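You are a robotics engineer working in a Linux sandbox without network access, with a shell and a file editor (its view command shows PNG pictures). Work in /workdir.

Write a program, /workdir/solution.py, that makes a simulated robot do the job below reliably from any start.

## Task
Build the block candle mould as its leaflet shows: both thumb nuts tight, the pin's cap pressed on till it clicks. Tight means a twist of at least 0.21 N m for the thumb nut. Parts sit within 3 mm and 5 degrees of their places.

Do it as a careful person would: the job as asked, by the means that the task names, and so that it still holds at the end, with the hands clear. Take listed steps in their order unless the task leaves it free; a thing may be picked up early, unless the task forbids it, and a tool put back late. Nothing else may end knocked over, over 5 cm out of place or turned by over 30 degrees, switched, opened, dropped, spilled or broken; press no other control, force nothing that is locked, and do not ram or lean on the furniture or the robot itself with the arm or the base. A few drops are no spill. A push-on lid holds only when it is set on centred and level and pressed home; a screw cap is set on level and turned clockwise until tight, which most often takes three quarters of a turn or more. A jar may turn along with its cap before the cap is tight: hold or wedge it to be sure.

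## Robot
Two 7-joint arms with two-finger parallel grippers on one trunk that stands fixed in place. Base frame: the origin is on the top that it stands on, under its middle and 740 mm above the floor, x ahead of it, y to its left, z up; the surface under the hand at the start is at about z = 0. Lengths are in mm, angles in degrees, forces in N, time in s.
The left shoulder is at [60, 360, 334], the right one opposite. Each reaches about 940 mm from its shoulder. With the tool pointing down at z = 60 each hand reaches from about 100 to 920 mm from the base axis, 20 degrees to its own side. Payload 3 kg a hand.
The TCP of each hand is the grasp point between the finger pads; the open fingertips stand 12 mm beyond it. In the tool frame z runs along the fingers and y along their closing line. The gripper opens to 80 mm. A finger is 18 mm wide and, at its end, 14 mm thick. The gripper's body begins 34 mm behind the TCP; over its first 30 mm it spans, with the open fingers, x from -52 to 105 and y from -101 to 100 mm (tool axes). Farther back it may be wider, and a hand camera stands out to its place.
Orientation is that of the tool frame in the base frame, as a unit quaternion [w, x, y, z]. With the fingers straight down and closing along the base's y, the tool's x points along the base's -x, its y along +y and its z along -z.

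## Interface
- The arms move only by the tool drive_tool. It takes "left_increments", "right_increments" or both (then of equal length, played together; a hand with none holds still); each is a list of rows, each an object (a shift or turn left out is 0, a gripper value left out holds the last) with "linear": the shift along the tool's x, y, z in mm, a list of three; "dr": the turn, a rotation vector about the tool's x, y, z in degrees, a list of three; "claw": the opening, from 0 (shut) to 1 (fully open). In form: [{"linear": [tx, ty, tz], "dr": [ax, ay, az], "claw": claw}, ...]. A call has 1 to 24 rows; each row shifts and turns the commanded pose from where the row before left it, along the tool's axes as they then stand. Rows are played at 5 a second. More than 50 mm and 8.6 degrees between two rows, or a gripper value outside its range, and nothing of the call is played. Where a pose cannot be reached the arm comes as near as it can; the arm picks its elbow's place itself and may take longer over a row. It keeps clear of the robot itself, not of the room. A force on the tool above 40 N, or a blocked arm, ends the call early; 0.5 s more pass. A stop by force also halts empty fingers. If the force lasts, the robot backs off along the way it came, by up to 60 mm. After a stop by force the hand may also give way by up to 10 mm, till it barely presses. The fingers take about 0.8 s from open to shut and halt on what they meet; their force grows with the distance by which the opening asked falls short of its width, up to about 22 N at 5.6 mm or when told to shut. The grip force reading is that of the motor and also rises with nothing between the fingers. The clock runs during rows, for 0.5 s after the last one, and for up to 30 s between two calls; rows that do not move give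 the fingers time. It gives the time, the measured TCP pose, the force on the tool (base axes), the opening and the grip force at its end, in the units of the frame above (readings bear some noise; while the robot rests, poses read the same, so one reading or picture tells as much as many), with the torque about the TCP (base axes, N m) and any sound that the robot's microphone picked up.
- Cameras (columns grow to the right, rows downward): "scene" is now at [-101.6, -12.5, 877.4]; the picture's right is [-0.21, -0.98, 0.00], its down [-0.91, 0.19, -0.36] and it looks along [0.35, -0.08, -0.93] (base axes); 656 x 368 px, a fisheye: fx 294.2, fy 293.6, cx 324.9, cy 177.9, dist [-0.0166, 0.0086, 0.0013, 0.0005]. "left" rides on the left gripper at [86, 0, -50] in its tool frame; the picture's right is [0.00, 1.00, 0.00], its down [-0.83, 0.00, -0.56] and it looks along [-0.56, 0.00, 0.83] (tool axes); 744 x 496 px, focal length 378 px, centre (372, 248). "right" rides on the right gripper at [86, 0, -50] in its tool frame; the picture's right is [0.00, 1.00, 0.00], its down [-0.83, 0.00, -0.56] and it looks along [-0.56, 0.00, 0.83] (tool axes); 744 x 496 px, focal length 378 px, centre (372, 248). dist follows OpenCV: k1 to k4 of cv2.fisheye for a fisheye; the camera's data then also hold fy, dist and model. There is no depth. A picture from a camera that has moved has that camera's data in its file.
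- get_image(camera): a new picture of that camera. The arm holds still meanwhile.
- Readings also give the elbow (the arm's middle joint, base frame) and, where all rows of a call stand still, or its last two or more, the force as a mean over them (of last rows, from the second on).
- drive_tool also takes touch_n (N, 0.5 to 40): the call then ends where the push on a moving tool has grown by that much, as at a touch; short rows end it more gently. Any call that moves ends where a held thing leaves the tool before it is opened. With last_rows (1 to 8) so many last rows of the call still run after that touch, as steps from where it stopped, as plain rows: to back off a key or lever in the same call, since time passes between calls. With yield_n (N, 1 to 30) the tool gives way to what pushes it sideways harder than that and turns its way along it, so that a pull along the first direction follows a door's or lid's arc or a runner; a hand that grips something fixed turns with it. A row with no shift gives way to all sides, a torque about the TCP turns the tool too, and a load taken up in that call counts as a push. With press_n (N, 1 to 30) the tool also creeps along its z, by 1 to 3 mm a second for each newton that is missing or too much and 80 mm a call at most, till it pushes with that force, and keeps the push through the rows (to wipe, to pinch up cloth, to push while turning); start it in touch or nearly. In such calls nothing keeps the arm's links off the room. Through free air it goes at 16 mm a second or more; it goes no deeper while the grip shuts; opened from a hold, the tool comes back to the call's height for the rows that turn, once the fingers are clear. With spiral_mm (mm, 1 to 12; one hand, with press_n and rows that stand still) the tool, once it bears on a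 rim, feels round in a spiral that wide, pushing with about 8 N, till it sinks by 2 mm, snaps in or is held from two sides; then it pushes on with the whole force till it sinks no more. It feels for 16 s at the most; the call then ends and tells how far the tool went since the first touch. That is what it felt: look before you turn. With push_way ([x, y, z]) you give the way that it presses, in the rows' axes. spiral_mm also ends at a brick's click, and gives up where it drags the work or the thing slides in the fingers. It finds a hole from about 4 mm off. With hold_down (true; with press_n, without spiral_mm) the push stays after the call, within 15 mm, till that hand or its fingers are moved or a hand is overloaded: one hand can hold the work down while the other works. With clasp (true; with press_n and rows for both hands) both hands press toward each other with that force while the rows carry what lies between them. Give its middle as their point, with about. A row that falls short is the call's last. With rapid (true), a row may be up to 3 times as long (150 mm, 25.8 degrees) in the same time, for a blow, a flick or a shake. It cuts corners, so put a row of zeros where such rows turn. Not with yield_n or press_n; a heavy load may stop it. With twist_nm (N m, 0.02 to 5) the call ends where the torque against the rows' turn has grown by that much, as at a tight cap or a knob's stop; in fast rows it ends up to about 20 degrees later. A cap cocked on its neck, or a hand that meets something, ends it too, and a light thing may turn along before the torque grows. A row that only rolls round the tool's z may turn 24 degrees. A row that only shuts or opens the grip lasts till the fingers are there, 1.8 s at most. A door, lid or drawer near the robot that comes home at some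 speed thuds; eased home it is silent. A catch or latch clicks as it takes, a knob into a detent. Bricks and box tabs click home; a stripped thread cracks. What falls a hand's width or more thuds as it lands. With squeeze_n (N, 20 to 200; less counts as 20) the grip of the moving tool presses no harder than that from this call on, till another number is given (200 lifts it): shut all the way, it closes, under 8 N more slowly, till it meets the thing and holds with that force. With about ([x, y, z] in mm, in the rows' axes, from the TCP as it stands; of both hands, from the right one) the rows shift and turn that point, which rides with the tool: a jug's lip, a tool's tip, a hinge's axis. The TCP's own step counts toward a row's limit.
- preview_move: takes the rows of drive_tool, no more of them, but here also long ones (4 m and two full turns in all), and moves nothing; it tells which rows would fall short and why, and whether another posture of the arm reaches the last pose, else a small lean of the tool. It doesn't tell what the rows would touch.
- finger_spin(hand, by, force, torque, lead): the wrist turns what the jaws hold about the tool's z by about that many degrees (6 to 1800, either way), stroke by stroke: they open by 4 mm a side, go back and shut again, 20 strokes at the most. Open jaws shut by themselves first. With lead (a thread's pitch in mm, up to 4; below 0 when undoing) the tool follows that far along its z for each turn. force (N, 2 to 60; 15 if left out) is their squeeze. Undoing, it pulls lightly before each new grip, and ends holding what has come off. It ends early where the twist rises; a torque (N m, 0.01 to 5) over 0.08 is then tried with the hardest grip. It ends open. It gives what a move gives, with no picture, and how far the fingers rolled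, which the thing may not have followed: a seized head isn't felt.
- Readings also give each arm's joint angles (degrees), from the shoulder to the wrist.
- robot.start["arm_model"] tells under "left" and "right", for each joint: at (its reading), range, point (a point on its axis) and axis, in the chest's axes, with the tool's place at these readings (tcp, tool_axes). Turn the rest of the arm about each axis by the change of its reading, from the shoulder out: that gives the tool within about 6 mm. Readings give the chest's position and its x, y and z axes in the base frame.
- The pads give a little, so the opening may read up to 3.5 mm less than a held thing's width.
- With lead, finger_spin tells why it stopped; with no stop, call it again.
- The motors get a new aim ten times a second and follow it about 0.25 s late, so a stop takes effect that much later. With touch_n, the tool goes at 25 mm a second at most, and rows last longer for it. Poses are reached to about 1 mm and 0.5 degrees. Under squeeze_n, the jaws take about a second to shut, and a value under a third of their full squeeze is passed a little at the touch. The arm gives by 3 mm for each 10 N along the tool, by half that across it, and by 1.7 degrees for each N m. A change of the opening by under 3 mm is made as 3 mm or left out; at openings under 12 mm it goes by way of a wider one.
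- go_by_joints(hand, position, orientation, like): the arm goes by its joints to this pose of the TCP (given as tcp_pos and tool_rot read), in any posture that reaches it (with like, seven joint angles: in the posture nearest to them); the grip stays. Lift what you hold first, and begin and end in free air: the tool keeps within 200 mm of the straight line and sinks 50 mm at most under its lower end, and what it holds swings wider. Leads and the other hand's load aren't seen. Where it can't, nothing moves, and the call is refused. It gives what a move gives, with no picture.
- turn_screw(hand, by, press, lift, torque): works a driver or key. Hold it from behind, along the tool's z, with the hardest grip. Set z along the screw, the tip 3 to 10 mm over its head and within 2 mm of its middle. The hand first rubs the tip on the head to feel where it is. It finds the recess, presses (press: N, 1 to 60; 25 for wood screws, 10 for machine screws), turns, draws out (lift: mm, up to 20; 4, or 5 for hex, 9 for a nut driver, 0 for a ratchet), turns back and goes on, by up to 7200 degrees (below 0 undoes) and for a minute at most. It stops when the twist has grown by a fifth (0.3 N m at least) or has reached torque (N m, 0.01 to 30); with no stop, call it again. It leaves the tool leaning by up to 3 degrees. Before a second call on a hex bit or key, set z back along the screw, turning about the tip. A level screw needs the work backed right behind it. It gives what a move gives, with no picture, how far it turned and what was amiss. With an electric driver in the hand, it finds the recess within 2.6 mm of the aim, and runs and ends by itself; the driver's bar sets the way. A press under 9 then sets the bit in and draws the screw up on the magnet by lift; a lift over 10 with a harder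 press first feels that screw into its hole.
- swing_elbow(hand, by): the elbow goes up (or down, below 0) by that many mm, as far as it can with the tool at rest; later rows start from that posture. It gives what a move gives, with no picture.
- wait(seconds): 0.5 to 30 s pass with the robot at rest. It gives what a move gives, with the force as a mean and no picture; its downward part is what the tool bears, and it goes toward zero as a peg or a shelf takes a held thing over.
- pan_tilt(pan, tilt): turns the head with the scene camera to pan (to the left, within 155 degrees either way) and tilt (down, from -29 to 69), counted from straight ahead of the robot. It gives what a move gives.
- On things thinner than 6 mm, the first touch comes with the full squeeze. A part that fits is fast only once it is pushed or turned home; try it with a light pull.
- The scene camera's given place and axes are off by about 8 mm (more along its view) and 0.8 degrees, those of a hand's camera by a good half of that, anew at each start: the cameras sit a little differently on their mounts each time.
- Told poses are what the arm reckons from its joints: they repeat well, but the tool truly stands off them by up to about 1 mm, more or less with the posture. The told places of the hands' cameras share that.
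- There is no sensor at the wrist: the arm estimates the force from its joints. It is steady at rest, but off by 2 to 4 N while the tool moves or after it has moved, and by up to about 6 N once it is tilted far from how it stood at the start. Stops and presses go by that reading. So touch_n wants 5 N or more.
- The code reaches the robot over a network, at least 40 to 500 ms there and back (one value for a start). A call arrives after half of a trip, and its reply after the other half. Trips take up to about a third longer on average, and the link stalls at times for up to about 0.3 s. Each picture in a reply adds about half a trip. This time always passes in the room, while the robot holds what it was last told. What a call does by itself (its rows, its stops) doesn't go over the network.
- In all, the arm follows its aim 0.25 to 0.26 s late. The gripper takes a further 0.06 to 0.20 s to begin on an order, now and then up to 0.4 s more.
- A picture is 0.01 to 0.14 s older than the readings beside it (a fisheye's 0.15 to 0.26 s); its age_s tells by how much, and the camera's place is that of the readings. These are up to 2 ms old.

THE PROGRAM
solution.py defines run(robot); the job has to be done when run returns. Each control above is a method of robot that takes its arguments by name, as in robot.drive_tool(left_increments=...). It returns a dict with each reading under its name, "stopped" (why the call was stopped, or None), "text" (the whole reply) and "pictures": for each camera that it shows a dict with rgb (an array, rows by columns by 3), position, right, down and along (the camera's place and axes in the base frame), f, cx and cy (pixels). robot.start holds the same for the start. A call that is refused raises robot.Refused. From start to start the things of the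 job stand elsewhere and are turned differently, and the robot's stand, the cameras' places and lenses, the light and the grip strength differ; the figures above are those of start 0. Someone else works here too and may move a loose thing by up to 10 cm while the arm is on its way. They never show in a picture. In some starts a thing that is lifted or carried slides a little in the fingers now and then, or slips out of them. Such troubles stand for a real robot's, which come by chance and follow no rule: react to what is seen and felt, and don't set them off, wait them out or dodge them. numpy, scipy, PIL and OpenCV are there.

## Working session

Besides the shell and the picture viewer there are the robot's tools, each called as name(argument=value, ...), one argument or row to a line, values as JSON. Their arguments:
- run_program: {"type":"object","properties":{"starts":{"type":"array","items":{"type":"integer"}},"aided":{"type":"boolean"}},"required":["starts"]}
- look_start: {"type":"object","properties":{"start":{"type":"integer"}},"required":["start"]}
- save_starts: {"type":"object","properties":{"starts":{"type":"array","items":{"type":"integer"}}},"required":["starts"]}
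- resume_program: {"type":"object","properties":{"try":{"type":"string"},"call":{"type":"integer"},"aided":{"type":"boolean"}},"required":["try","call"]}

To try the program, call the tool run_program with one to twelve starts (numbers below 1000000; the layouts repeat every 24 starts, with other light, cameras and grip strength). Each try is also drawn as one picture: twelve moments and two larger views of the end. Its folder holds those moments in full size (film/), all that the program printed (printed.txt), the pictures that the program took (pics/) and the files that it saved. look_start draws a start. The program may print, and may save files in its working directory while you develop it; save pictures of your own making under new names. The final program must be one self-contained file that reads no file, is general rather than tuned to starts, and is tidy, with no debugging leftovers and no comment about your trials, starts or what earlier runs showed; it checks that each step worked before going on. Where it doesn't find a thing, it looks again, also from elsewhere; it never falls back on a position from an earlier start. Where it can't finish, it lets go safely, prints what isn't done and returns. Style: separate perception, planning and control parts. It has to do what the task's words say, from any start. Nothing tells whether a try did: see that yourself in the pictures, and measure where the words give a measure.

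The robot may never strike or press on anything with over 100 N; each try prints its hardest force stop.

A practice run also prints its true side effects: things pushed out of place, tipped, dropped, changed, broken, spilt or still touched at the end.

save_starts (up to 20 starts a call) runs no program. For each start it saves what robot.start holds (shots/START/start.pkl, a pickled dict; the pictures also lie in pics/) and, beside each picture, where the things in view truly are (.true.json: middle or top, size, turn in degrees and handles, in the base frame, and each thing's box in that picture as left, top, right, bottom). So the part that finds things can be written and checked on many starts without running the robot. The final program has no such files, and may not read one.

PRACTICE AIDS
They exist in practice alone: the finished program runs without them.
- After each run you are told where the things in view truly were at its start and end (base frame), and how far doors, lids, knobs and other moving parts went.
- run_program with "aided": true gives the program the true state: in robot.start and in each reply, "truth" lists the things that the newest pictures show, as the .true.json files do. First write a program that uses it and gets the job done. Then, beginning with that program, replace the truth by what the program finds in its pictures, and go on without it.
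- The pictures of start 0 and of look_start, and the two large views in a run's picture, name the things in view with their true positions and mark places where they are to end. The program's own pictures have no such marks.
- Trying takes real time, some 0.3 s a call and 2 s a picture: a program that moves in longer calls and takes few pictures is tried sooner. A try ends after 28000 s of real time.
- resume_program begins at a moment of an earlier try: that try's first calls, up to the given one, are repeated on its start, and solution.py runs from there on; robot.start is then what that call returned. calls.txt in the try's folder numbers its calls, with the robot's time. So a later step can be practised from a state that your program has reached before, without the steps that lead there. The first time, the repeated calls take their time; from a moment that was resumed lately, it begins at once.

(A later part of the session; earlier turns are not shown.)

```bash
cd /workdir; cat src/60_control.py src/70_lookout.py
```

```text
# ================================================================================================
# Control
# ================================================================================================

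class Link:
    """The connection to the robot. It keeps the latest readings and counts the clicks that were heard."""

    def __init__(self, robot):
        self.robot, self.readings, self.clicks = robot, robot.start, 0

    def call(self, name, **arguments):
        try:
            reply = getattr(self.robot, name)(**arguments)
        except self.robot.Refused as refusal:
            raise Refusal(f'{name} was refused: {refusal}') from None
        if 'clock' in reply:
            self.readings = reply
        sounds = ' '.join(line for line in reply['text'].splitlines() if line.startswith('heard'))
        self.clicks += 'snap' in sounds or 'click' in sounds
        return reply


def camera_pose(picture):
    pose = shift(*picture['position'])
    pose[:3, :3] = Rotation.from_matrix(np.c_[picture['right'], picture['down'], picture['along']]).as_matrix()
    return pose


def tool_pose(readings, side):
    pose = shift(*readings[f'{side}_tcp_pos'])
    pose[:3, :3] = Rotation.from_quat(np.roll(readings[f'{side}_tool_rot'], -1)).as_matrix()
    return pose


def rows_through(poses):
    """The rows that take the tool from the first pose through the others."""
    steps = [as_step(inverse(start) @ end) for start, end in zip(poses, poses[1:])]
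    return [{'linear': step[:3].tolist(), 'dr': step[3:].tolist()} for step in steps]


def claw(opening):
    return {'claw': float(np.clip(opening / 80, 0, 1))}


class Arm:
    """One arm with its gripper and its camera."""

    def __init__(self, link, side, model, told_mount):
        self.link, self.side, self.model = link, side, model
        self.told_mount, self.mount, self.calibrated = told_mount, told_mount, False
        self.grip = None

    def reading(self, name):
        return np.array(self.link.readings[f'{self.side}_{name}'], float)

    @property
    def tool(self):
        return tool_pose(self.link.readings, self.side)

    @property
    def opening(self):
        return float(self.reading('gripper_width'))

    def look(self):
        """A new picture. The tool's turn is taken from the camera's axes, which are told more finely."""
        if self.has_lost_part:
            raise Trouble(f'the fingers of the {self.side} hand have closed to {self.opening:.0f} mm')
        picture = self.link.call('get_image', camera=self.side)['pictures'][self.side]
        tool = camera_pose(picture) @ inverse(self.told_mount)
        tool[:3, 3] = self.reading('tcp_pos')
        view = View(picture, tool, self.mount, self.opening)
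        return view if self.grip is None else self.grip.watch(view)

    @property
    def has_lost_part(self):
        return self.grip is not None and abs(self.opening - self.grip.opening) > min(3, self.grip.opening / 2)

    @property
    def load(self):
        """Points on the part in the hand, in the tool's frame, or None."""
        return self.grip and carry(self.grip.pose, self.grip.thing.kind.shape.skin[::5])

    def play(self, rows, **options):
        return self.link.call('drive_tool', **{f'{self.side}_increments': rows}, **options)

    def drive(self, poses, **options):
        """Moves the tool through poses, one to a row. Gives why it was stopped, or None."""
        rows = rows_through([self.tool, *poses])
        for first in range(0, len(rows), 24):
            stopped = self.play(rows[first:first + 24], **options)['stopped']
            if stopped:
                return stopped
        return None

    def can_reach(self, poses):
        rows = rows_through([self.tool, *poses])
        return 'fall short' not in self.link.call('preview_move', **{f'{self.side}_increments': rows})['text']

    def glide(self, goal, pace=12.0, **options):
        """Moves the tool in a straight line through free air and lets it come to rest."""
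        for _ in range(2):
            stopped = self.drive([*between(self.tool, goal, pace, 5), goal], **options)
            arrived = is_near(self.tool, goal, 2, 1.5)
            if stopped and not (arrived and 'touch_n' in options):
                raise Trouble(f'the {self.side} hand was stopped: {stopped}')
            if arrived:
                return
        if not is_near(self.tool, goal, 4, 2.5):
            raise Shortfall(f'the {self.side} hand fell short of its aim')

    def approach(self, pose, points, within=0.35):
        """Comes down onto a pose, anew till some points of the tool's frame are plumb over their aims.

        The joints stick on short steps, so each correction is made on a way up and down again.
        """
        for _ in range(6):
            miss = np.linalg.norm((carry(self.tool, points) - carry(pose, points))[:, :2], axis=1).max()
            if miss <= within:
                break
            aim = self.tool @ nudge((1 if miss > 1 else 0.7) * as_step(inverse(self.tool) @ pose))
            self.drive([shift(z=height) @ aim for height in (3, 6, 4, 2, 0)])

    def lower(self, depth, pace=2.0, **options):
        """Moves the aim straight down, or up for a depth below 0. Gives why it was stopped, or None."""
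        return self.drive(between(self.tool, shift(z=-depth) @ self.tool, pace), **options)

    def sink(self, height, pace=2.0, **options):
        """Moves straight down to a height and eases off if it is held up. Gives how far above that it is."""
        stopped = self.lower(self.tool[2, 3] - height, pace, **options)
        short = self.tool[2, 3] - height
        if short > 1.5 and not stopped:
            self.lower(1 - short)
        return short

    def feel(self, reach, force):
        """Presses down and feels round in a spiral for a hole."""
        self.play([{}] * 2, press_n=force, spiral_mm=reach, push_way=(-self.tool[2, :3]).tolist())

    def press(self, height, force):
        """Presses down in short steps, no lower than a height, till something clicks, and eases off."""
        clicks, idle, aim = self.link.clicks, self.reading('wrist_force')[2], self.tool[2, 3]
        while self.link.clicks == clicks and self.reading('wrist_force')[2] - idle < force and aim > height - 25:
            aim -= 1.2
            if self.lower(1.2):
                return
            if self.tool[2, 3] < height:
                break
        self.lower(min(aim - self.tool[2, 3], 0), 4)

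    def swing(self, posture):
        pose = self.model.frames(posture)[-1][0]
        quaternion = np.roll(Rotation.from_matrix(pose[:3, :3]).as_quat(), 1)
        reply = self.link.call('go_by_joints', hand=self.side, position=pose[:3, 3].tolist(),
                               orientation=quaternion.tolist(), like=posture.tolist())
        if reply['stopped']:
            raise Trouble(f'the {self.side} arm was stopped: {reply["stopped"]}')

    def open(self, opening):
        self.play([claw(opening), {}])

    def shut(self):
        self.open(0)


class Wrench:
    """Turns a nut clockwise with the hardest grip, stroke by stroke, from the pose that the hand has."""

    def __init__(self, arm, axis, opening):
        self.arm, self.axis, self.start, self.opening = arm, axis, arm.tool, opening

    def stroke(self, **options):
        """Grips, turns, lets go and turns back. Gives whether a twist ended the turn."""
        arm, poses = self.arm, stroke_poses(self.axis, self.start)
        poses = [shift(z=-down) @ pose for down, pose in zip(np.linspace(0, 0.7, len(poses)), poses)]
        if not is_near(arm.tool, self.start, 1.8, 2):
            arm.glide(self.start)
        stopped = arm.play([claw(0), *rows_through(poses)], **options)['stopped']
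        width, push = arm.opening, np.linalg.norm(arm.reading('wrist_force'))
        log('  stroke', options, stopped, width, round(push), round(yaw_of(self.start @ inverse(arm.tool))))
        if stopped:
            poses = [*stroke_poses(self.axis, self.start, yaw_of(self.start @ inverse(arm.tool)))[:-1], arm.tool]
        arm.play([claw(self.opening), *rows_through(poses[::-1])])
        if push > 22 or abs(width - 26.5) > 3:
            raise Trouble(f'the grip on a nut was {width:.0f} mm wide and pushed with {push:.0f} N')
        return bool(stopped)

    def tighten(self, gap, twist):
        """Runs the nut down through a gap and draws it on till the fingers slip. Gives whether it took the twist."""
        for _ in range(int((gap - 0.6) / LEAD * 360 / STROKE)):
            self.stroke()
        felt = []
        while len(felt) < 20 and sum(felt[-4:]) < 3:
            felt.append(self.stroke(twist_nm=twist))
        for _ in range(3):
            self.stroke()
        return sum(felt[-4:]) >= 3


class Pilot:
    """Takes the arms through free air and along routes. One arm works while the other is parked."""

    def __init__(self, arms, planner):
        self.arms, self.planner, self.working, self.route = arms, planner, arms['right'], None

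    def begin(self):
        for arm in self.arms.values():
            arm.glide(shift(-60, 0, max(400 - arm.tool[2, 3], 0)) @ arm.tool, pace=30)
        self.arms['left'].swing(PARKED['left'])

    def park(self):
        self.travel(self.working, PARKED[self.working.side])

    def travel(self, arm, posture):
        if self.working is not arm:
            self.park()
            self.working = arm
        start = arm.reading('joint angles')
        way = self.planner.way(arm.side, start, posture, arm.load)
        if way is None:
            raise Refusal(f'there is no free way for the {arm.side} arm')
        for end in way:
            for stage in np.linspace(start, end, int(np.abs(end - start)[:6].max() / 70) + 2)[1:]:
                self.swing(arm, start, stage)
                start = stage

    def swing(self, arm, start, end, splits=2):
        """A swing by the joints. One that the robot refuses is made in halves."""
        try:
            arm.swing(end)
        except Refusal:
            if not splits:
                raise
            self.swing(arm, start, (start + end) / 2, splits - 1)
            self.swing(arm, (start + end) / 2, end, splits - 1)

    def enter(self, route):
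        """Goes to a route's gate and has the robot check the way down from there and up again."""
        arm, way = self.arms[route.side], [route.above, route.lifted, route.work, *route.stroke[::-4][::-1]]
        try:
            self.travel(arm, route.posture)
            arm.play([{}])
            if not arm.can_reach([*way, *way[-2::-1], route.gate]):
                raise Refusal(f'the {arm.side} arm would fall short on its way down')
        except Refusal:
            self.planner.refused.append(route)
            raise
        self.route = route

    def leave(self, until='gate'):
        """Goes straight up and then back along the route that was entered, if any."""
        arm, route = self.working, self.route
        if route is not None:
            stages = [(shift(z=route.lifted[2, 3] - arm.tool[2, 3]) @ arm.tool, 6), (route.above, 12)]
            for goal, pace in stages + [(route.gate, 20)] * (until == 'gate'):
                if goal is route.gate or arm.tool[2, 3] < goal[2, 3] - 3:
                    with contextlib.suppress(Shortfall):
                        arm.glide(goal, pace)
            if until == 'gate':
                self.route = None


# Points on the table for pictures from above, each with the yaw of the hand; the later rounds look from elsewhere.
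OVERVIEWS = (((350, -430, 0), (350, -60, 0)), ((270, -560, -40), (260, -150, 30)), ((300, -330, 25), (380, -620, 0)))
# Yaws and pitches of the hand for pictures from near by.
SIDES = ((0, 34), (70, 12), (-70, 12), (0, 55), (0, 8), (140, 30), (70, 34), (-70, 34), (-120, 30))
LOOSE = ((BASE, 1), (RACK, 1), (FRAME, 1), (BAR, 1), (PAD, 1), (NUT, 2), (CAP, 1))
UNCALIBRATED = (7, 7, 5, 1, 1, 2)  # how far off a camera may show a thing before its place on the hand is known


def slacks(thing):
    """How far off its place a thing may seem to stand if it was left alone, and how far if it was nudged."""
    yaw = np.degrees(0.3 / thing.kind.girth) if thing.kind.period else 0.01
    if thing.fallen:
        return np.array([0.8, 0.8, 0.8, 0.7, 0.7, yaw]), np.array([2, 2, 2, 2, 2, 3 * yaw])
    if thing.on is None:
        return np.array([1, 1, 0.8, 0.05, 0.05, yaw]), np.array([4, 4, 1.2, 0.1, 0.1, 10 * yaw])
    lean = 1.5 if thing.kind is PIN else 0.4
    return np.array([0.6, 0.6, 0.4, lean, lean, yaw]), np.array([1.5, 1.5, 2.5, 3, 3, 3 * yaw])


class Lookout:
    """Takes pictures and keeps the scene up to date."""

    def __init__(self, scene, planner, pilot):
        self.scene, self.planner, self.pilot = scene, planner, pilot

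    def look_at(self, arm, target, distance, yaw, pitch):
        """A picture of a point from so far away, or None where the arm can't go there."""
        pose = shift(*target) @ turn(z=yaw) @ FINGERS_DOWN @ turn(y=pitch)
        pose = pose @ shift(*-carry(arm.told_mount, [0, 0, distance]))
        clutter = self.scene.clutter()
        postures, strain = self.planner.stances(arm.side, pose, clutter)
        if not len(postures) or strain[0] > 4 or (arm.grip and clutter.distance(carry(pose, arm.load)).min() < 25):
            return None
        try:
            self.pilot.travel(arm, postures[0])
        except Refusal:
            return None
        arm.play([{}])
        return arm.look()

    def overview(self, places):
        views = [self.look_at(self.pilot.arms['right'], (x, y, 0), 600, yaw, 34) for x, y, yaw in places]
        return list(filter(None, views))

    def views_around(self, arm, target):
        """Pictures of a point from near by, from one side after another."""
        for yaw, pitch in SIDES:
            view = self.look_at(arm, target, 400, bearing(arm.model.shoulder, target) + yaw, pitch)
            if view:
                yield view

    def calibrate(self, arm, thing):
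        """Finds where the arm's camera truly sits, from pictures of a large thing from many sides."""
        shape, blockers, views, poses = thing.kind.shape, self.scene.blockers(thing), [], []
        for view in self.views_around(arm, carry(thing.pose, [0, 0, 20])):
            seen = track([view], shape, thing.pose, UNCALIBRATED, blockers)
            if seen.support > 0.6:
                views.append(view)
                poses.append(seen.pose)
        mount, scatter = true_mount(views, poses) if len(views) > 3 else (None, np.inf)
        log('calibrated', arm.side, len(views), round(scatter, 2), as_step(inverse(arm.told_mount) @ mount).round(2) if mount is not None else '')
        if scatter > 1:
            raise Trouble(f'the {arm.side} camera has too few pictures that agree on the {thing.kind.name}')
        arm.mount, arm.calibrated = mount, True
        for view in views:
            view.mount = arm.mount
        pose = track(views, shape, thing.pose, UNCALIBRATED, blockers).pose
        log('  at', as_step(pose).round(2))
        thing.put(levelled(pose, 0))

    def survey(self):
        """Calibrates the right camera and finds all the things of the job."""
        arm, views = self.pilot.arms['right'], []
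        for places in OVERVIEWS:
            views += self.overview(places)
            if not arm.calibrated:
                seen = best_of(seen for view in views for seen in Table([view]).find(BASE, ()))
                if seen.support < 0.6:
                    continue
                self.scene.things = [Thing(BASE, seen.pose)]
                try:
                    self.calibrate(arm, self.scene.things[0])
                except Trouble as trouble:
                    print(f'Trouble: {trouble}.')
                    self.scene.things, views = [], []
                    continue
                for view in views:
                    view.mount = arm.mount
            self.scene.table = Table(views)
            for kind, count in LOOSE:
                for _ in range(count - len(self.scene.all_of(kind))):
                    self.discover(kind)
            if not self.missing():
                self.note_surroundings()
                return
        raise Impasse(f'no picture shows the {" or the ".join(self.missing())}')

    def missing(self):
        return [kind.name for kind, count in LOOSE if len(self.scene.all_of(kind)) < count]

    def search(self, kind, where=None):
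        """The pose of a thing that lies on the table and is none of the known things, or None."""
        others = self.scene.all_of(kind)
        seen = best_of(seen for seen in self.scene.table.find(kind, self.scene.blockers(), where)
                       if all(apart(seen.pose, other.pose) > 20 for other in others))
        log('search', kind.name, as_step(seen.pose).round(1), round(seen.support, 2))
        return levelled(seen.pose, kind.rest[2, 3]) if seen.support > 0.45 else None

    def discover(self, kind):
        pose = self.search(kind)
        if pose is not None:
            thing, views = Thing(kind, pose), self.scene.table.views
            self.scene.things.append(thing)
            for slot in rack_slots(thing) if kind is RACK else ():
                rivals = [other for other in rack_slots(thing) if np.allclose(other.place, slot.place)]
                if slot.kind is max(rivals, key=lambda other: paint_merit(views, other.kind, other.pose)[0]).kind:
                    self.scene.things.append(Thing(slot.kind, slot.place, thing))

    def note_surroundings(self):
        """Adds what the arms must keep clear of: the frame's rest, the leaflets and any other things."""
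        scene, table = self.scene, self.scene.table
        frame, bar = scene.all_of(FRAME)[0].pose, scene.all_of(BAR)[0].pose
        side = np.sign(carry(inverse(frame), bar[:3, 3])[1])
        scene.things.append(Thing(REST, upright(*carry(frame, [0, 26 * side, 0])[:2], 0, yaw_of(frame))))
        back = table.covered[table.covered[:, 0] > 430]
        back = back[table.room(back - [18, 0, 0]) > 0]
        for seen in table.find(LEAFLET, scene.blockers(), back, (-102, -78)):
            others = scene.all_of(LEAFLET)
            if len(others) < 2 and all(apart(seen.pose, other.pose) > 400 for other in others):
                scene.things.append(Thing(LEAFLET, seen.pose))
                log('leaflet', seen.pose[:3, 3].round(), round(yaw_of(seen.pose)), round(seen.support, 2))
        scene.strangers = table.strangers(scene.clutter())

    def follow(self, views, thing):
        """Corrects a thing's pose by some pictures. Gives whether they show it, or None if it is out of sight."""
        seen, moved = find_again(views, thing.kind.shape, thing.anchor, *slacks(thing), self.scene.blockers(thing))
        if seen.points < 20:
            return None
        if seen.support < (0.55 if thing.on is None else 0.4):
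            return False
        if moved:
            log('  MOVED', thing.kind.name, as_step(inverse(thing.anchor) @ seen.pose))
            sunk = shift(z=thing.anchor[2, 3] - seen.pose[2, 3]) @ seen.pose
            thing.put(sunk if thing.on or thing.fallen else levelled(sunk, sunk[2, 3]), thing.on)
        thing.drift = inverse(thing.anchor) @ seen.pose
        return True

    def confirm(self, views, *things):
        """Follows some things, each after what it stands on. The latest picture has to show them, too."""
        for thing in dict.fromkeys(other for thing in things for other in (thing.on, thing) if other):
            if self.follow(views, thing) is False or (len(views) > 1 and not self.shows(views[-1], thing)):
                thing.astray = True
                raise Trouble(f'the {thing.kind.name} is not seen where it should be')

    def shows(self, view, thing):
        blockers = self.scene.blockers(thing)
        seen = fit([view], thing.kind.shape, thing.pose, thing.pose, slacks(thing)[0], blockers, (2, 1.5))
        return seen.points < 20 or seen.support > 0.35

    def gauge(self, views, part, place, most):
        """How high a part stands over a place on its stud, from nothing up to the most."""
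        seen = track(views, part.kind.shape, shift(z=most / 2) @ place, np.array([0.4, 0.4, most / 3, 0.1, 0.1, 0.01]),
                     self.scene.blockers(part))
        if seen.support < 0.4:
            part.astray = True
            raise Trouble(f'the {part.kind.name} is not seen on its stud')
        part.put(seen.pose, part.on)
        log('  gauge', round(seen.pose[2, 3] - place[2, 3], 2))
        return seen.pose[2, 3] - place[2, 3]

    def look_round(self, seats):
        """Looks at the whole table again, and from near by for each thing that is astray."""
        scene, views = self.scene, self.overview(OVERVIEWS[0])
        if views:
            scene.table = Table(views)
            for thing in scene.things:
                if thing.on is None and thing.kind not in (LEAFLET, REST) and not thing.astray:
                    thing.astray = self.follow(views, thing) is False
        for thing in scene.things:
            if thing.astray:
                self.hunt(thing, seats)

    def hunt(self, thing, seats):
        """Looks for a thing about its last place, and then all round that. Checks on its neighbours, too."""
        for offset in np.r_[[(0, 0)], ring(190, 6)]:
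            middle = np.r_[np.clip(thing.middle[:2] + offset, [130, -680], [480, 280]), 0]
            views = list(itertools.islice(self.views_around(self.pilot.arms['right'], middle), 4))
            if len(views) > 1 and self.seek(views, thing, middle, seats):
                for other in self.scene.placed:
                    if other.on and apart(other.pose, thing.pose) < 150 and self.follow(views, other) is False:
                        other.astray = True
                        self.seek(views, other, np.r_[other.middle[:2], 0], seats)
                        other.astray = False
                return
        raise Impasse(f'no picture shows the {thing.kind.name} any more')

    def seek(self, views, thing, middle, seats):
        """Finds a thing in some pictures: at its last place, in a seat or slot, or lying anyhow near a point."""
        scene, kind, blockers = self.scene, thing.kind, self.scene.blockers()
        load = [(part.kind.shape, part.place) for part in scene.things if part.on is thing]
        shape = kind.shape.joined(load) if load else kind.shape
        homes = [thing] + [Thing(kind, shift(z=height) @ seat.place, seat.on)
                           for seat in scene.vacant(kind) + scene.vacant(kind, seats)
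                           if apart(seat.pose, shift(*middle)) < 180 for height in np.arange(0, seat.depth, 8)]

        def judged(sightings):
            return [(credit(views, kind, seen), on) for seen, on in sightings if not scene.is_taken(kind, seen.pose)]

        found = judged((track(views, shape, home.anchor, slacks(home)[1], blockers), home.on) for home in homes)
        if all(seen.support < 0.7 for seen, _ in found):
            found += judged((seen, None) for seen in Ground(middle, blockers).find(views, kind, shape, yaw_of(thing.pose)))
        seen, ground = max(found, key=lambda pair: pair[0].support + 0.05 * bool(pair[1]), default=(best_of([]), None))
        log('  SEEK', kind.name, as_step(seen.pose).round(1), round(seen.support, 2), ground and ground.kind.name, sorted(round(float(pair[0].support), 2) for pair in found)[-4:])
        if seen.support < (0.5 if ground else 0.56):
            return False
        pose = seen.pose
        if ground is None and tilt_of(pose) < 3:
            pose = levelled(pose, pose[2, 3] * (pose[2, 3] > 2.5))
        print(f'The {kind.name} is {apart(pose, thing.pose):.0f} mm from its last place, tilted by {tilt_of(pose):.0f} degrees.')
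        thing.put(pose, ground)
        thing.astray = False
        return True
```

```bash
cd /workdir; cat src/80_job.py; cat dev/m_all.py; cat dev/sum.sh; ls dev
```

```text
# ================================================================================================
# The job
# ================================================================================================

TIGHT = 0.21  # N m
PATIENCE = 9.0  # the effort after which a step is given up; each try counts 0.3, and its trouble more
GRIP_PUSH = 23.0  # the hardest push on the cap through the grip; the fingers slip on it beyond that


class Builder:
    """Goes through the leaflet's steps, checks each, and tries again where one did not work."""

    def __init__(self, robot, start):
        self.link, self.scene, self.arms = Link(robot), Scene(), {}
        for side in ARM_COSTS:
            model = ArmModel(start['arm_model'][side], np.array(start['chest position']))
            told_mount = inverse(tool_pose(start, side)) @ camera_pose(start['pictures'][side])
            self.arms[side] = Arm(self.link, side, model, told_mount)
        self.planner = Planner(self.scene, {side: arm.model for side, arm in self.arms.items()})
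        self.pilot = Pilot(self.arms, self.planner)
        self.lookout = Lookout(self.scene, self.planner, self.pilot)
        self.seats, self.effort, self.upset = [], Counter(), False

    @property
    def grip(self):
        return next((arm.grip for arm in self.arms.values() if arm.grip), None)

    def build(self):
        if not self.seats:
            self.pilot.begin()
            self.lookout.survey()
            self.seats = leaflet_steps(*self.scene.all_of(BASE))
            checkpoint(self, 'survey')
        for chore in (self.make_room, self.clear_the_way) * (not self.seats[0].part):
            while not self.attempt(chore):
                pass
        while due := [seat for seat in self.seats if not seat.done]:
            self.attempt(self.advance, due[0])
            checkpoint(self, due[0])

    def attempt(self, action, *arguments):
        """Makes one try at something, or else the look round that trouble has called for. Gives whether it is done.

        A way that the robot refused is just planned anew.
        """
        task = action, *arguments
        if self.effort[task] > PATIENCE:
            raise Impasse('one step has failed too often')
        try:
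            if self.upset:
                self.recover()
                return False
            self.effort[task] += 0.3
            action(*arguments)
            return True
        except Trouble as trouble:
            print(f'Trouble: {trouble}.')
            if isinstance(trouble, Shortfall) and self.pilot.route:
                self.planner.refused.append(self.pilot.route)
            self.effort[task] += trouble.weight or 0.3 * self.upset
            self.upset |= not isinstance(trouble, Refusal)
            return False

    def recover(self):
        """Takes the hand clear, finds whatever has moved or fallen, and notes which seats have lost their parts."""
        self.withdraw()
        self.lookout.look_round(self.seats)
        for seat in self.seats:
            if seat.part and seat.misfit(seat.part) > 2:
                print(f'The {seat.kind.name} is no longer in its place.')
                seat.part, seat.fast = None, False
        self.upset = False

    def withdraw(self):
        for arm in self.arms.values():
            if arm.has_lost_part:
                thing, arm.grip = arm.grip.thing, None
                print(f'The {thing.kind.name} is no longer in the fingers.')
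                thing.put(upright(*arm.tool[:2, 3]))
                thing.astray = True
                self.scene.things.append(thing)
        self.pilot.leave()

    def wind_up(self):
        """Sets down what is still in a hand, parks the arms, and tells what isn't done."""
        for step in (self.withdraw, self.put_away, self.withdraw, self.pilot.park):
            try:
                step()
            except Trouble as trouble:
                print(f'Trouble: {trouble}.')
        undone = [f'the {seat.kind.name} is not {"fast" if seat.part else "in its place"}'
                  for seat in self.seats if not seat.done] if self.seats else ['nothing is built']
        print(f'Not done: {", ".join(undone)}.' if undone else 'The mould is built.')

    def clear_the_way(self):
        """Moves the small parts that the mould would shut in, or that lie too near the robot for their last move."""
        for kind in (NUT, CAP):
            seats = [seat for seat in self.seats if seat.kind is kind]
            filled = self.seats[:self.seats.index(seats[0])]
            for thing in [self.grip.thing] if self.grip else self.scene.all_of(kind):
                if thing.kind is kind and (self.grip or not self.planner.direct(thing, seats, None, filled)):
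                    move = self.planner.relay(thing, seats, self.grip, filled)
                    if move:
                        self.carry_out(move)

    def advance(self, seat):
        """Does the next thing toward having a part in a seat, and fast."""
        if self.grip and (seat.part or self.grip.thing.kind is not seat.kind):
            self.put_away()
        elif seat.part:
            (self.tighten if seat.kind is NUT else self.push_home)(seat)
        elif not self.accept(seat):
            move = self.next_move(seat)
            if move is None:
                raise NoWay(f'neither arm has a way to take the {seat.kind.name} to its place')
            self.carry_out(move)
            self.accept(seat)

    def spare(self, kind):
        return [thing for thing in self.scene.all_of(kind) if all(thing is not seat.part for seat in self.seats)]

    def accept(self, seat):
        """Counts a seat as filled if the pictures have shown a part well in it."""
        for thing in self.spare(seat.kind):
            if seat.misfit(thing) <= 1:
                seat.part, thing.place, thing.on = thing, inverse(seat.on.pose) @ thing.anchor, seat.on
        return seat.part is not None

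    def next_move(self, seat):
        """Of the parts for a seat, one that is in the hand goes first, and then one that is out of place."""
        if self.grip:
            return self.planner.move([self.grip.thing], [seat], self.grip)
        spare = self.spare(seat.kind)
        strays = [thing for thing in spare if thing.fallen or apart(thing.pose, seat.pose) < 30]
        return self.planner.move(strays, [seat]) or self.planner.move([t for t in spare if t not in strays], [seat])

    def put_away(self):
        """Sets down the part in the hand, if there is one."""
        if self.grip:
            thing, planner = self.grip.thing, self.planner
            move = (planner.direct(thing, planner.free_spots(thing), self.grip)
                    or planner.direct(thing, planner.bare_spots(thing), self.grip))
            if move is None:
                raise NoWay(f'there is no place to set the {thing.kind.name} down')
            self.carry_out(move)

    def carry_out(self, move):
        log('MOVE', move.thing.kind.name, move.bring.side, 'at', move.hold.pose[:3, 3], 'lean', round(tilt_of(move.hold.pose @ FINGERS_DOWN)),
            'drop', move.drop, 'cost', round(move.cost, 1), 'to', move.seat.pose[:3, 3], move.seat.on and move.seat.on.kind.name)
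        arm = self.ready(move.bring.side)
        if not arm.grip:
            self.fetch(arm, move)
            if arm.grip.hold is not move.hold:
                return self.carry_out(self.planner.move([move.thing], [move.seat], arm.grip) or move)
        self.pilot.enter(move.bring)
        if move.seat.on:
            self.fit_in(arm, move)
        else:
            self.set_down(arm, move)
        self.let_go(arm, move)

    def ready(self, side):
        """An arm, with its camera calibrated on the nearer of the large things."""
        arm = self.arms[side]
        if not arm.calibrated:
            large = self.scene.all_of(BASE) + self.scene.all_of(RACK)
            self.lookout.calibrate(arm, min(large, key=lambda thing: apart(thing.pose, shift(*arm.model.shoulder))))
        return arm

    def come_down(self, arm, route, thing):
        """Takes the open hand down a route to a thing, and follows the thing in pictures on the way."""
        planned, views = inverse(thing.pose), []
        for pose in (route.above, route.lifted, route.work):
            views.append(arm.look())
            self.lookout.confirm(views, thing)
            aim = shift(*(thing.pose @ planned @ pose)[:3, 3] - pose[:3, 3]) @ pose
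            if thing.kind.period:
                aim = turned_like(aim, yaw_of(thing.pose @ planned))
            if pose is route.work:
                arm.glide(aim, pace=4, touch_n=9)
            else:
                arm.glide(aim)
        return views

    def fetch(self, arm, move):
        thing = move.thing
        arm.open(opening_for(move.hold, True))
        self.pilot.enter(move.fetch)
        self.come_down(arm, move.fetch, thing)
        arm.shut()
        log('  gripped', arm.opening)
        if abs(arm.opening - move.hold.width + 1.3) > 2.8:
            width = arm.opening
            arm.open(opening_for(move.hold, True))
            raise Trouble(f'the fingers closed to {width:.0f} mm on the {thing.kind.name}')
        arm.grip = Grip(arm.side, thing, move.hold, inverse(arm.tool) @ thing.pose, arm.opening)
        self.scene.things.remove(thing)
        self.pilot.leave()
        arm.look()

    def hover(self, arm, move):
        """Brings a part over its seat by sight. Gives the tool's pose with the part in the seat."""
        seat, route, views, aside = move.seat, move.bring, [arm.look()], []
        marks = [seat.on, *(guide.part for guide in seat.guides)]

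        def home():
            pose = arm.grip.pose
            if not seat.kind.period:
                pose = pose @ turn(z=yaw_of(inverse(route.work @ pose) @ seat.pose @ move.twin))
            return seat.mouth @ move.twin @ inverse(pose)

        self.lookout.confirm(views, *marks)
        if marks[-1].kind is PIN:  # the part hides the pin's tip, so the hand looks past it from both sides
            arm.glide(route.above)
            for step in (28, -28):
                arm.drive([*between(arm.tool, route.above @ shift(y=step), 10), route.above @ shift(y=step)])
                aside.append(arm.look())
        for height in (None, seat.depth + 15, seat.depth + 6):
            arm.glide(route.above if height is None else shift(z=height) @ home(), pace=12 if height is None else 6)
            views = [*views[-2:], arm.look()]
            self.lookout.confirm([*aside, *views], *marks)
        return home()

    def fit_in(self, arm, move):
        """Leads a part into its seat, feeling for the way in if it is held up, and down to its place."""
        seat, home, clicks = move.seat, self.hover(arm, move), self.link.clicks
        corners, level = seat.kind.shape.corners, home[2, 3]
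        foot = carry(arm.grip.pose @ inverse(move.twin), corners[corners[:, 2] < 4.5] * bool(seat.kind.period))
        arm.glide(shift(z=seat.depth + 1.5) @ home, pace=2)
        arm.approach(shift(z=seat.depth + 1.5) @ home, foot)
        self.probe(arm, level + max(seat.depth - 4.5, -0.5), 3.5 if seat.kind is CAP else 2.5, home)
        if seat.kind is BAR:  # it has taken the pin's tip, and now goes over the studs
            over_studs = seat.pose @ inverse(seat.mouth) @ home
            arm.drive(between(arm.tool, shift(z=arm.tool[2, 3] - level) @ over_studs, 1))
            self.probe(arm, level + seat.depth - 10.5, 2.5, home)
        arm.sink(level + (move.drop or -3), 3, touch_n=7)
        left = arm.tool[2, 3] - level - move.drop
        log('  down', round(left, 1))
        if left > (3.5 if seat.kind is CAP else 2):
            raise Trouble(f'the {seat.kind.name} stopped {left:.0f} mm above its place')
        if seat.kind is CAP:
            if self.link.clicks == clicks:
                arm.press(level - 2.5, GRIP_PUSH)
            seat.fast = self.link.clicks > clicks

    @staticmethod
    def probe(arm, height, reach, home):
        """Takes a part through the mouth of its seat, and feels round for it if the part is held up."""
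        short = arm.sink(height)
        log('  probe short', round(short, 1))
        if short > 1.8:
            arm.feel(reach, 8)
            log('  SPIRAL', as_step(inverse(home) @ arm.tool))
            if arm.tool[2, 3] - height > 2.5:
                raise Trouble(f'the {arm.grip.thing.kind.name} is held up at the mouth of its place')

    def set_down(self, arm, move):
        route = move.bring
        arm.glide(route.above)
        arm.glide(route.lifted)
        arm.sink(route.work[2, 3] - 1, 3, touch_n=7)

    def let_go(self, arm, move):
        thing, seat = move.thing, move.seat
        arm.open(opening_for(move.hold, False))
        arm.grip = None
        thing.put(seat.mouth, seat.on)
        self.scene.things.append(thing)
        self.look_back(arm, thing)
        log('  sits', as_step(inverse(seat.pose) @ thing.pose))

    def look_back(self, arm, thing):
        """Takes the hand away, and checks from two heights how a thing was left."""
        try:
            self.pilot.leave('above')
            views = [arm.look()]
            self.pilot.leave()
            self.lookout.confirm([arm.look(), *views], thing)
        except Trouble:
            thing.astray = True
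            raise

    def reach(self, part, access):
        """Takes a hand to a part that stays on its ground. Gives the arm, its opening and its latest pictures."""
        if access is None:
            raise NoWay(f'neither arm has room to work on the {part.kind.name}')
        hold, route = access
        log('ACCESS', route.side, round(tilt_of(hold.pose @ FINGERS_DOWN)), round(route.cost, 1))
        arm, opening = self.ready(route.side), opening_for(hold, False) if hold.width else 0
        arm.open(opening)
        self.pilot.enter(route)
        return arm, opening, self.come_down(arm, route, part.on or part)

    def make_room(self):
        """Slides the empty base a little way out, where it stands too near the robot to be built on."""
        base = self.seats[0].on
        for step in self.planner.elbow_room(base)[:24:3]:
            access = self.planner.access(base, base.pose, BASE.holds, lambda at: between(at, shift(*step) @ at, 10))
            if access:
                return self.slide(base, step, access)

    def slide(self, base, step, access):
        arm, opening, _ = self.reach(base, access)
        arm.shut()
        log('  gripped', arm.opening, step)
        start = arm.tool
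        stopped = arm.drive(between(start, shift(*step) @ start, 2))
        slid = np.r_[(arm.tool - start)[:2, 3], 0]
        base.put(shift(*slid) @ base.pose)
        if not stopped:
            arm.drive([shift(*slid - step) @ arm.tool])
        arm.open(opening)
        self.look_back(arm, base)

    def tighten(self, seat):
        """Screws down a nut that sits on its stud, and checks its twist and its height."""
        access = self.planner.access(seat.part, shift(z=-THREAD) @ seat.pose, NUT.holds,
                                     lambda work: stroke_poses(seat.pose, work)[1:])
        arm, opening, views = self.reach(seat.part, access)
        gap = self.lookout.gauge(views, seat.part, shift(z=-THREAD) @ seat.pose, THREAD)
        felt = Wrench(arm, seat.pose, opening).tighten(gap, TIGHT + 0.04)
        self.pilot.leave('above')
        gap = self.lookout.gauge([arm.look()], seat.part, shift(z=-THREAD) @ seat.pose, THREAD)
        self.pilot.leave()
        if gap > 2 or not felt:
            raise Trouble(f'a nut stands {gap:.1f} mm over the bar and {"took" if felt else "did not take"} its twist')
        seat.fast = True

    def push_home(self, seat):
        """Presses with the shut fingers on a cap that sits on the pin, till it clicks."""
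        clicks = self.link.clicks
        arm, _, _ = self.reach(seat.part, self.planner.access(seat.part, seat.part.pose, CAP_PUSHES))
        level = arm.tool[2, 3] - 4
        arm.sink(level - 1)
        arm.press(level - 4, 36)
        self.pilot.leave()
        seat.fast = self.link.clicks > clicks
        if not seat.fast:
            raise Trouble('the cap did not click')


def run(robot):
    builder = Builder(robot, robot.start)
    try:
        builder.build()
    except (Impasse, Trouble) as reason:
        print(f'Giving up: {reason}.')
    builder.wind_up()
def dev_main(b, st):
    b.build()
#!/bin/bash
# sum.sh run_prefix : one line per move, only with anything unusual
for d in /workdir/runs/$1*; do echo "== $(basename $d)"; python3 - $d/log.txt <<'P'
import sys,re
out=[];cur=None
for l in open(sys.argv[1]):
    l=re.sub(r' +',' ',l.rstrip()).replace('[ ','[').replace(' ]',']')
    if l.startswith('MOVE '):
        m=re.match(r'MOVE (.*) (left|right) at .* lean (\d+) drop (\d+) cost ([\d.]+) to .* (\w+)$',l)
        out.append(f"{m[1][:4]}:{m[2][0]}{m[3] if m[3]!='0' else ''}{'d'+m[4] if m[4]!='0' else ''}({float(m[5]):.0f}){'' if m[6]=='base' else '>'+m[6]}")
    elif l.startswith(' probe'):
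        if float(l.split()[-1])>1.3: out.append('p'+l.split()[-1])
    elif l.startswith(' down'):
        if abs(float(l.split()[-1]))>1.5: out.append('dn'+l.split()[-1])
    elif l.startswith((' sits',' SLID',' SPIRAL',' MOVED')):
        v=[float(x) for x in re.search(r'\[(.*)\]',l)[1].split()]
        if max(map(abs,v))>1.5 or 'SPIRAL' in l: out.append(l.split('[')[0].strip()+str([round(x,1) for x in v]).replace(',',''))
    elif l.startswith('## Trouble') and 'fall short' in l: out.append('REF')
    elif l.startswith(('##','cpu')): out.append('{'+l[:110].replace('## ','')+'}')
    elif l.startswith((' SEEK','calibrated','INJECT')): out.append('<'+l.strip()[:120].replace('calibrated ','')+'>') if not l.startswith('cal') or float(l.split()[3])>0.4 else 0
    elif l.startswith('ACCESS'): out.append('A:'+l[7]+''.join(l.split()[2:3]))
print(' '.join(out))
P
done
ba.py
base0.py
dims.py
env.py
ev.py
harness.py
lay.py
layouts.pkl
lg.sh
m_all.py
m_cap.py
m_near.py
m_null.py
m_nut.py
m_nut2.py
m_self.py
m_servo.py
m_short.py
m_slide.py
m_steps.py
m_survey.py
m_tw.py
meas.py
meas2.py
meas3.py
mk.py
mont.py
p_lay.py
p_over.py
p_self.py
sub.py
sum.sh
t_find.py
t_fit.py
t_frames.py
t_hard.py
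t_inhand.py
t_kin.py
t_map.py
t_opt.py
t_opt2.py
t_plan.py
t_reach.py
t_seek.py
t_self.py
t_selfeval.py
t_selffit.py
t_selfres.py
t_surv.py
t_tab.py
t_why.py
tr.py
world.py
```

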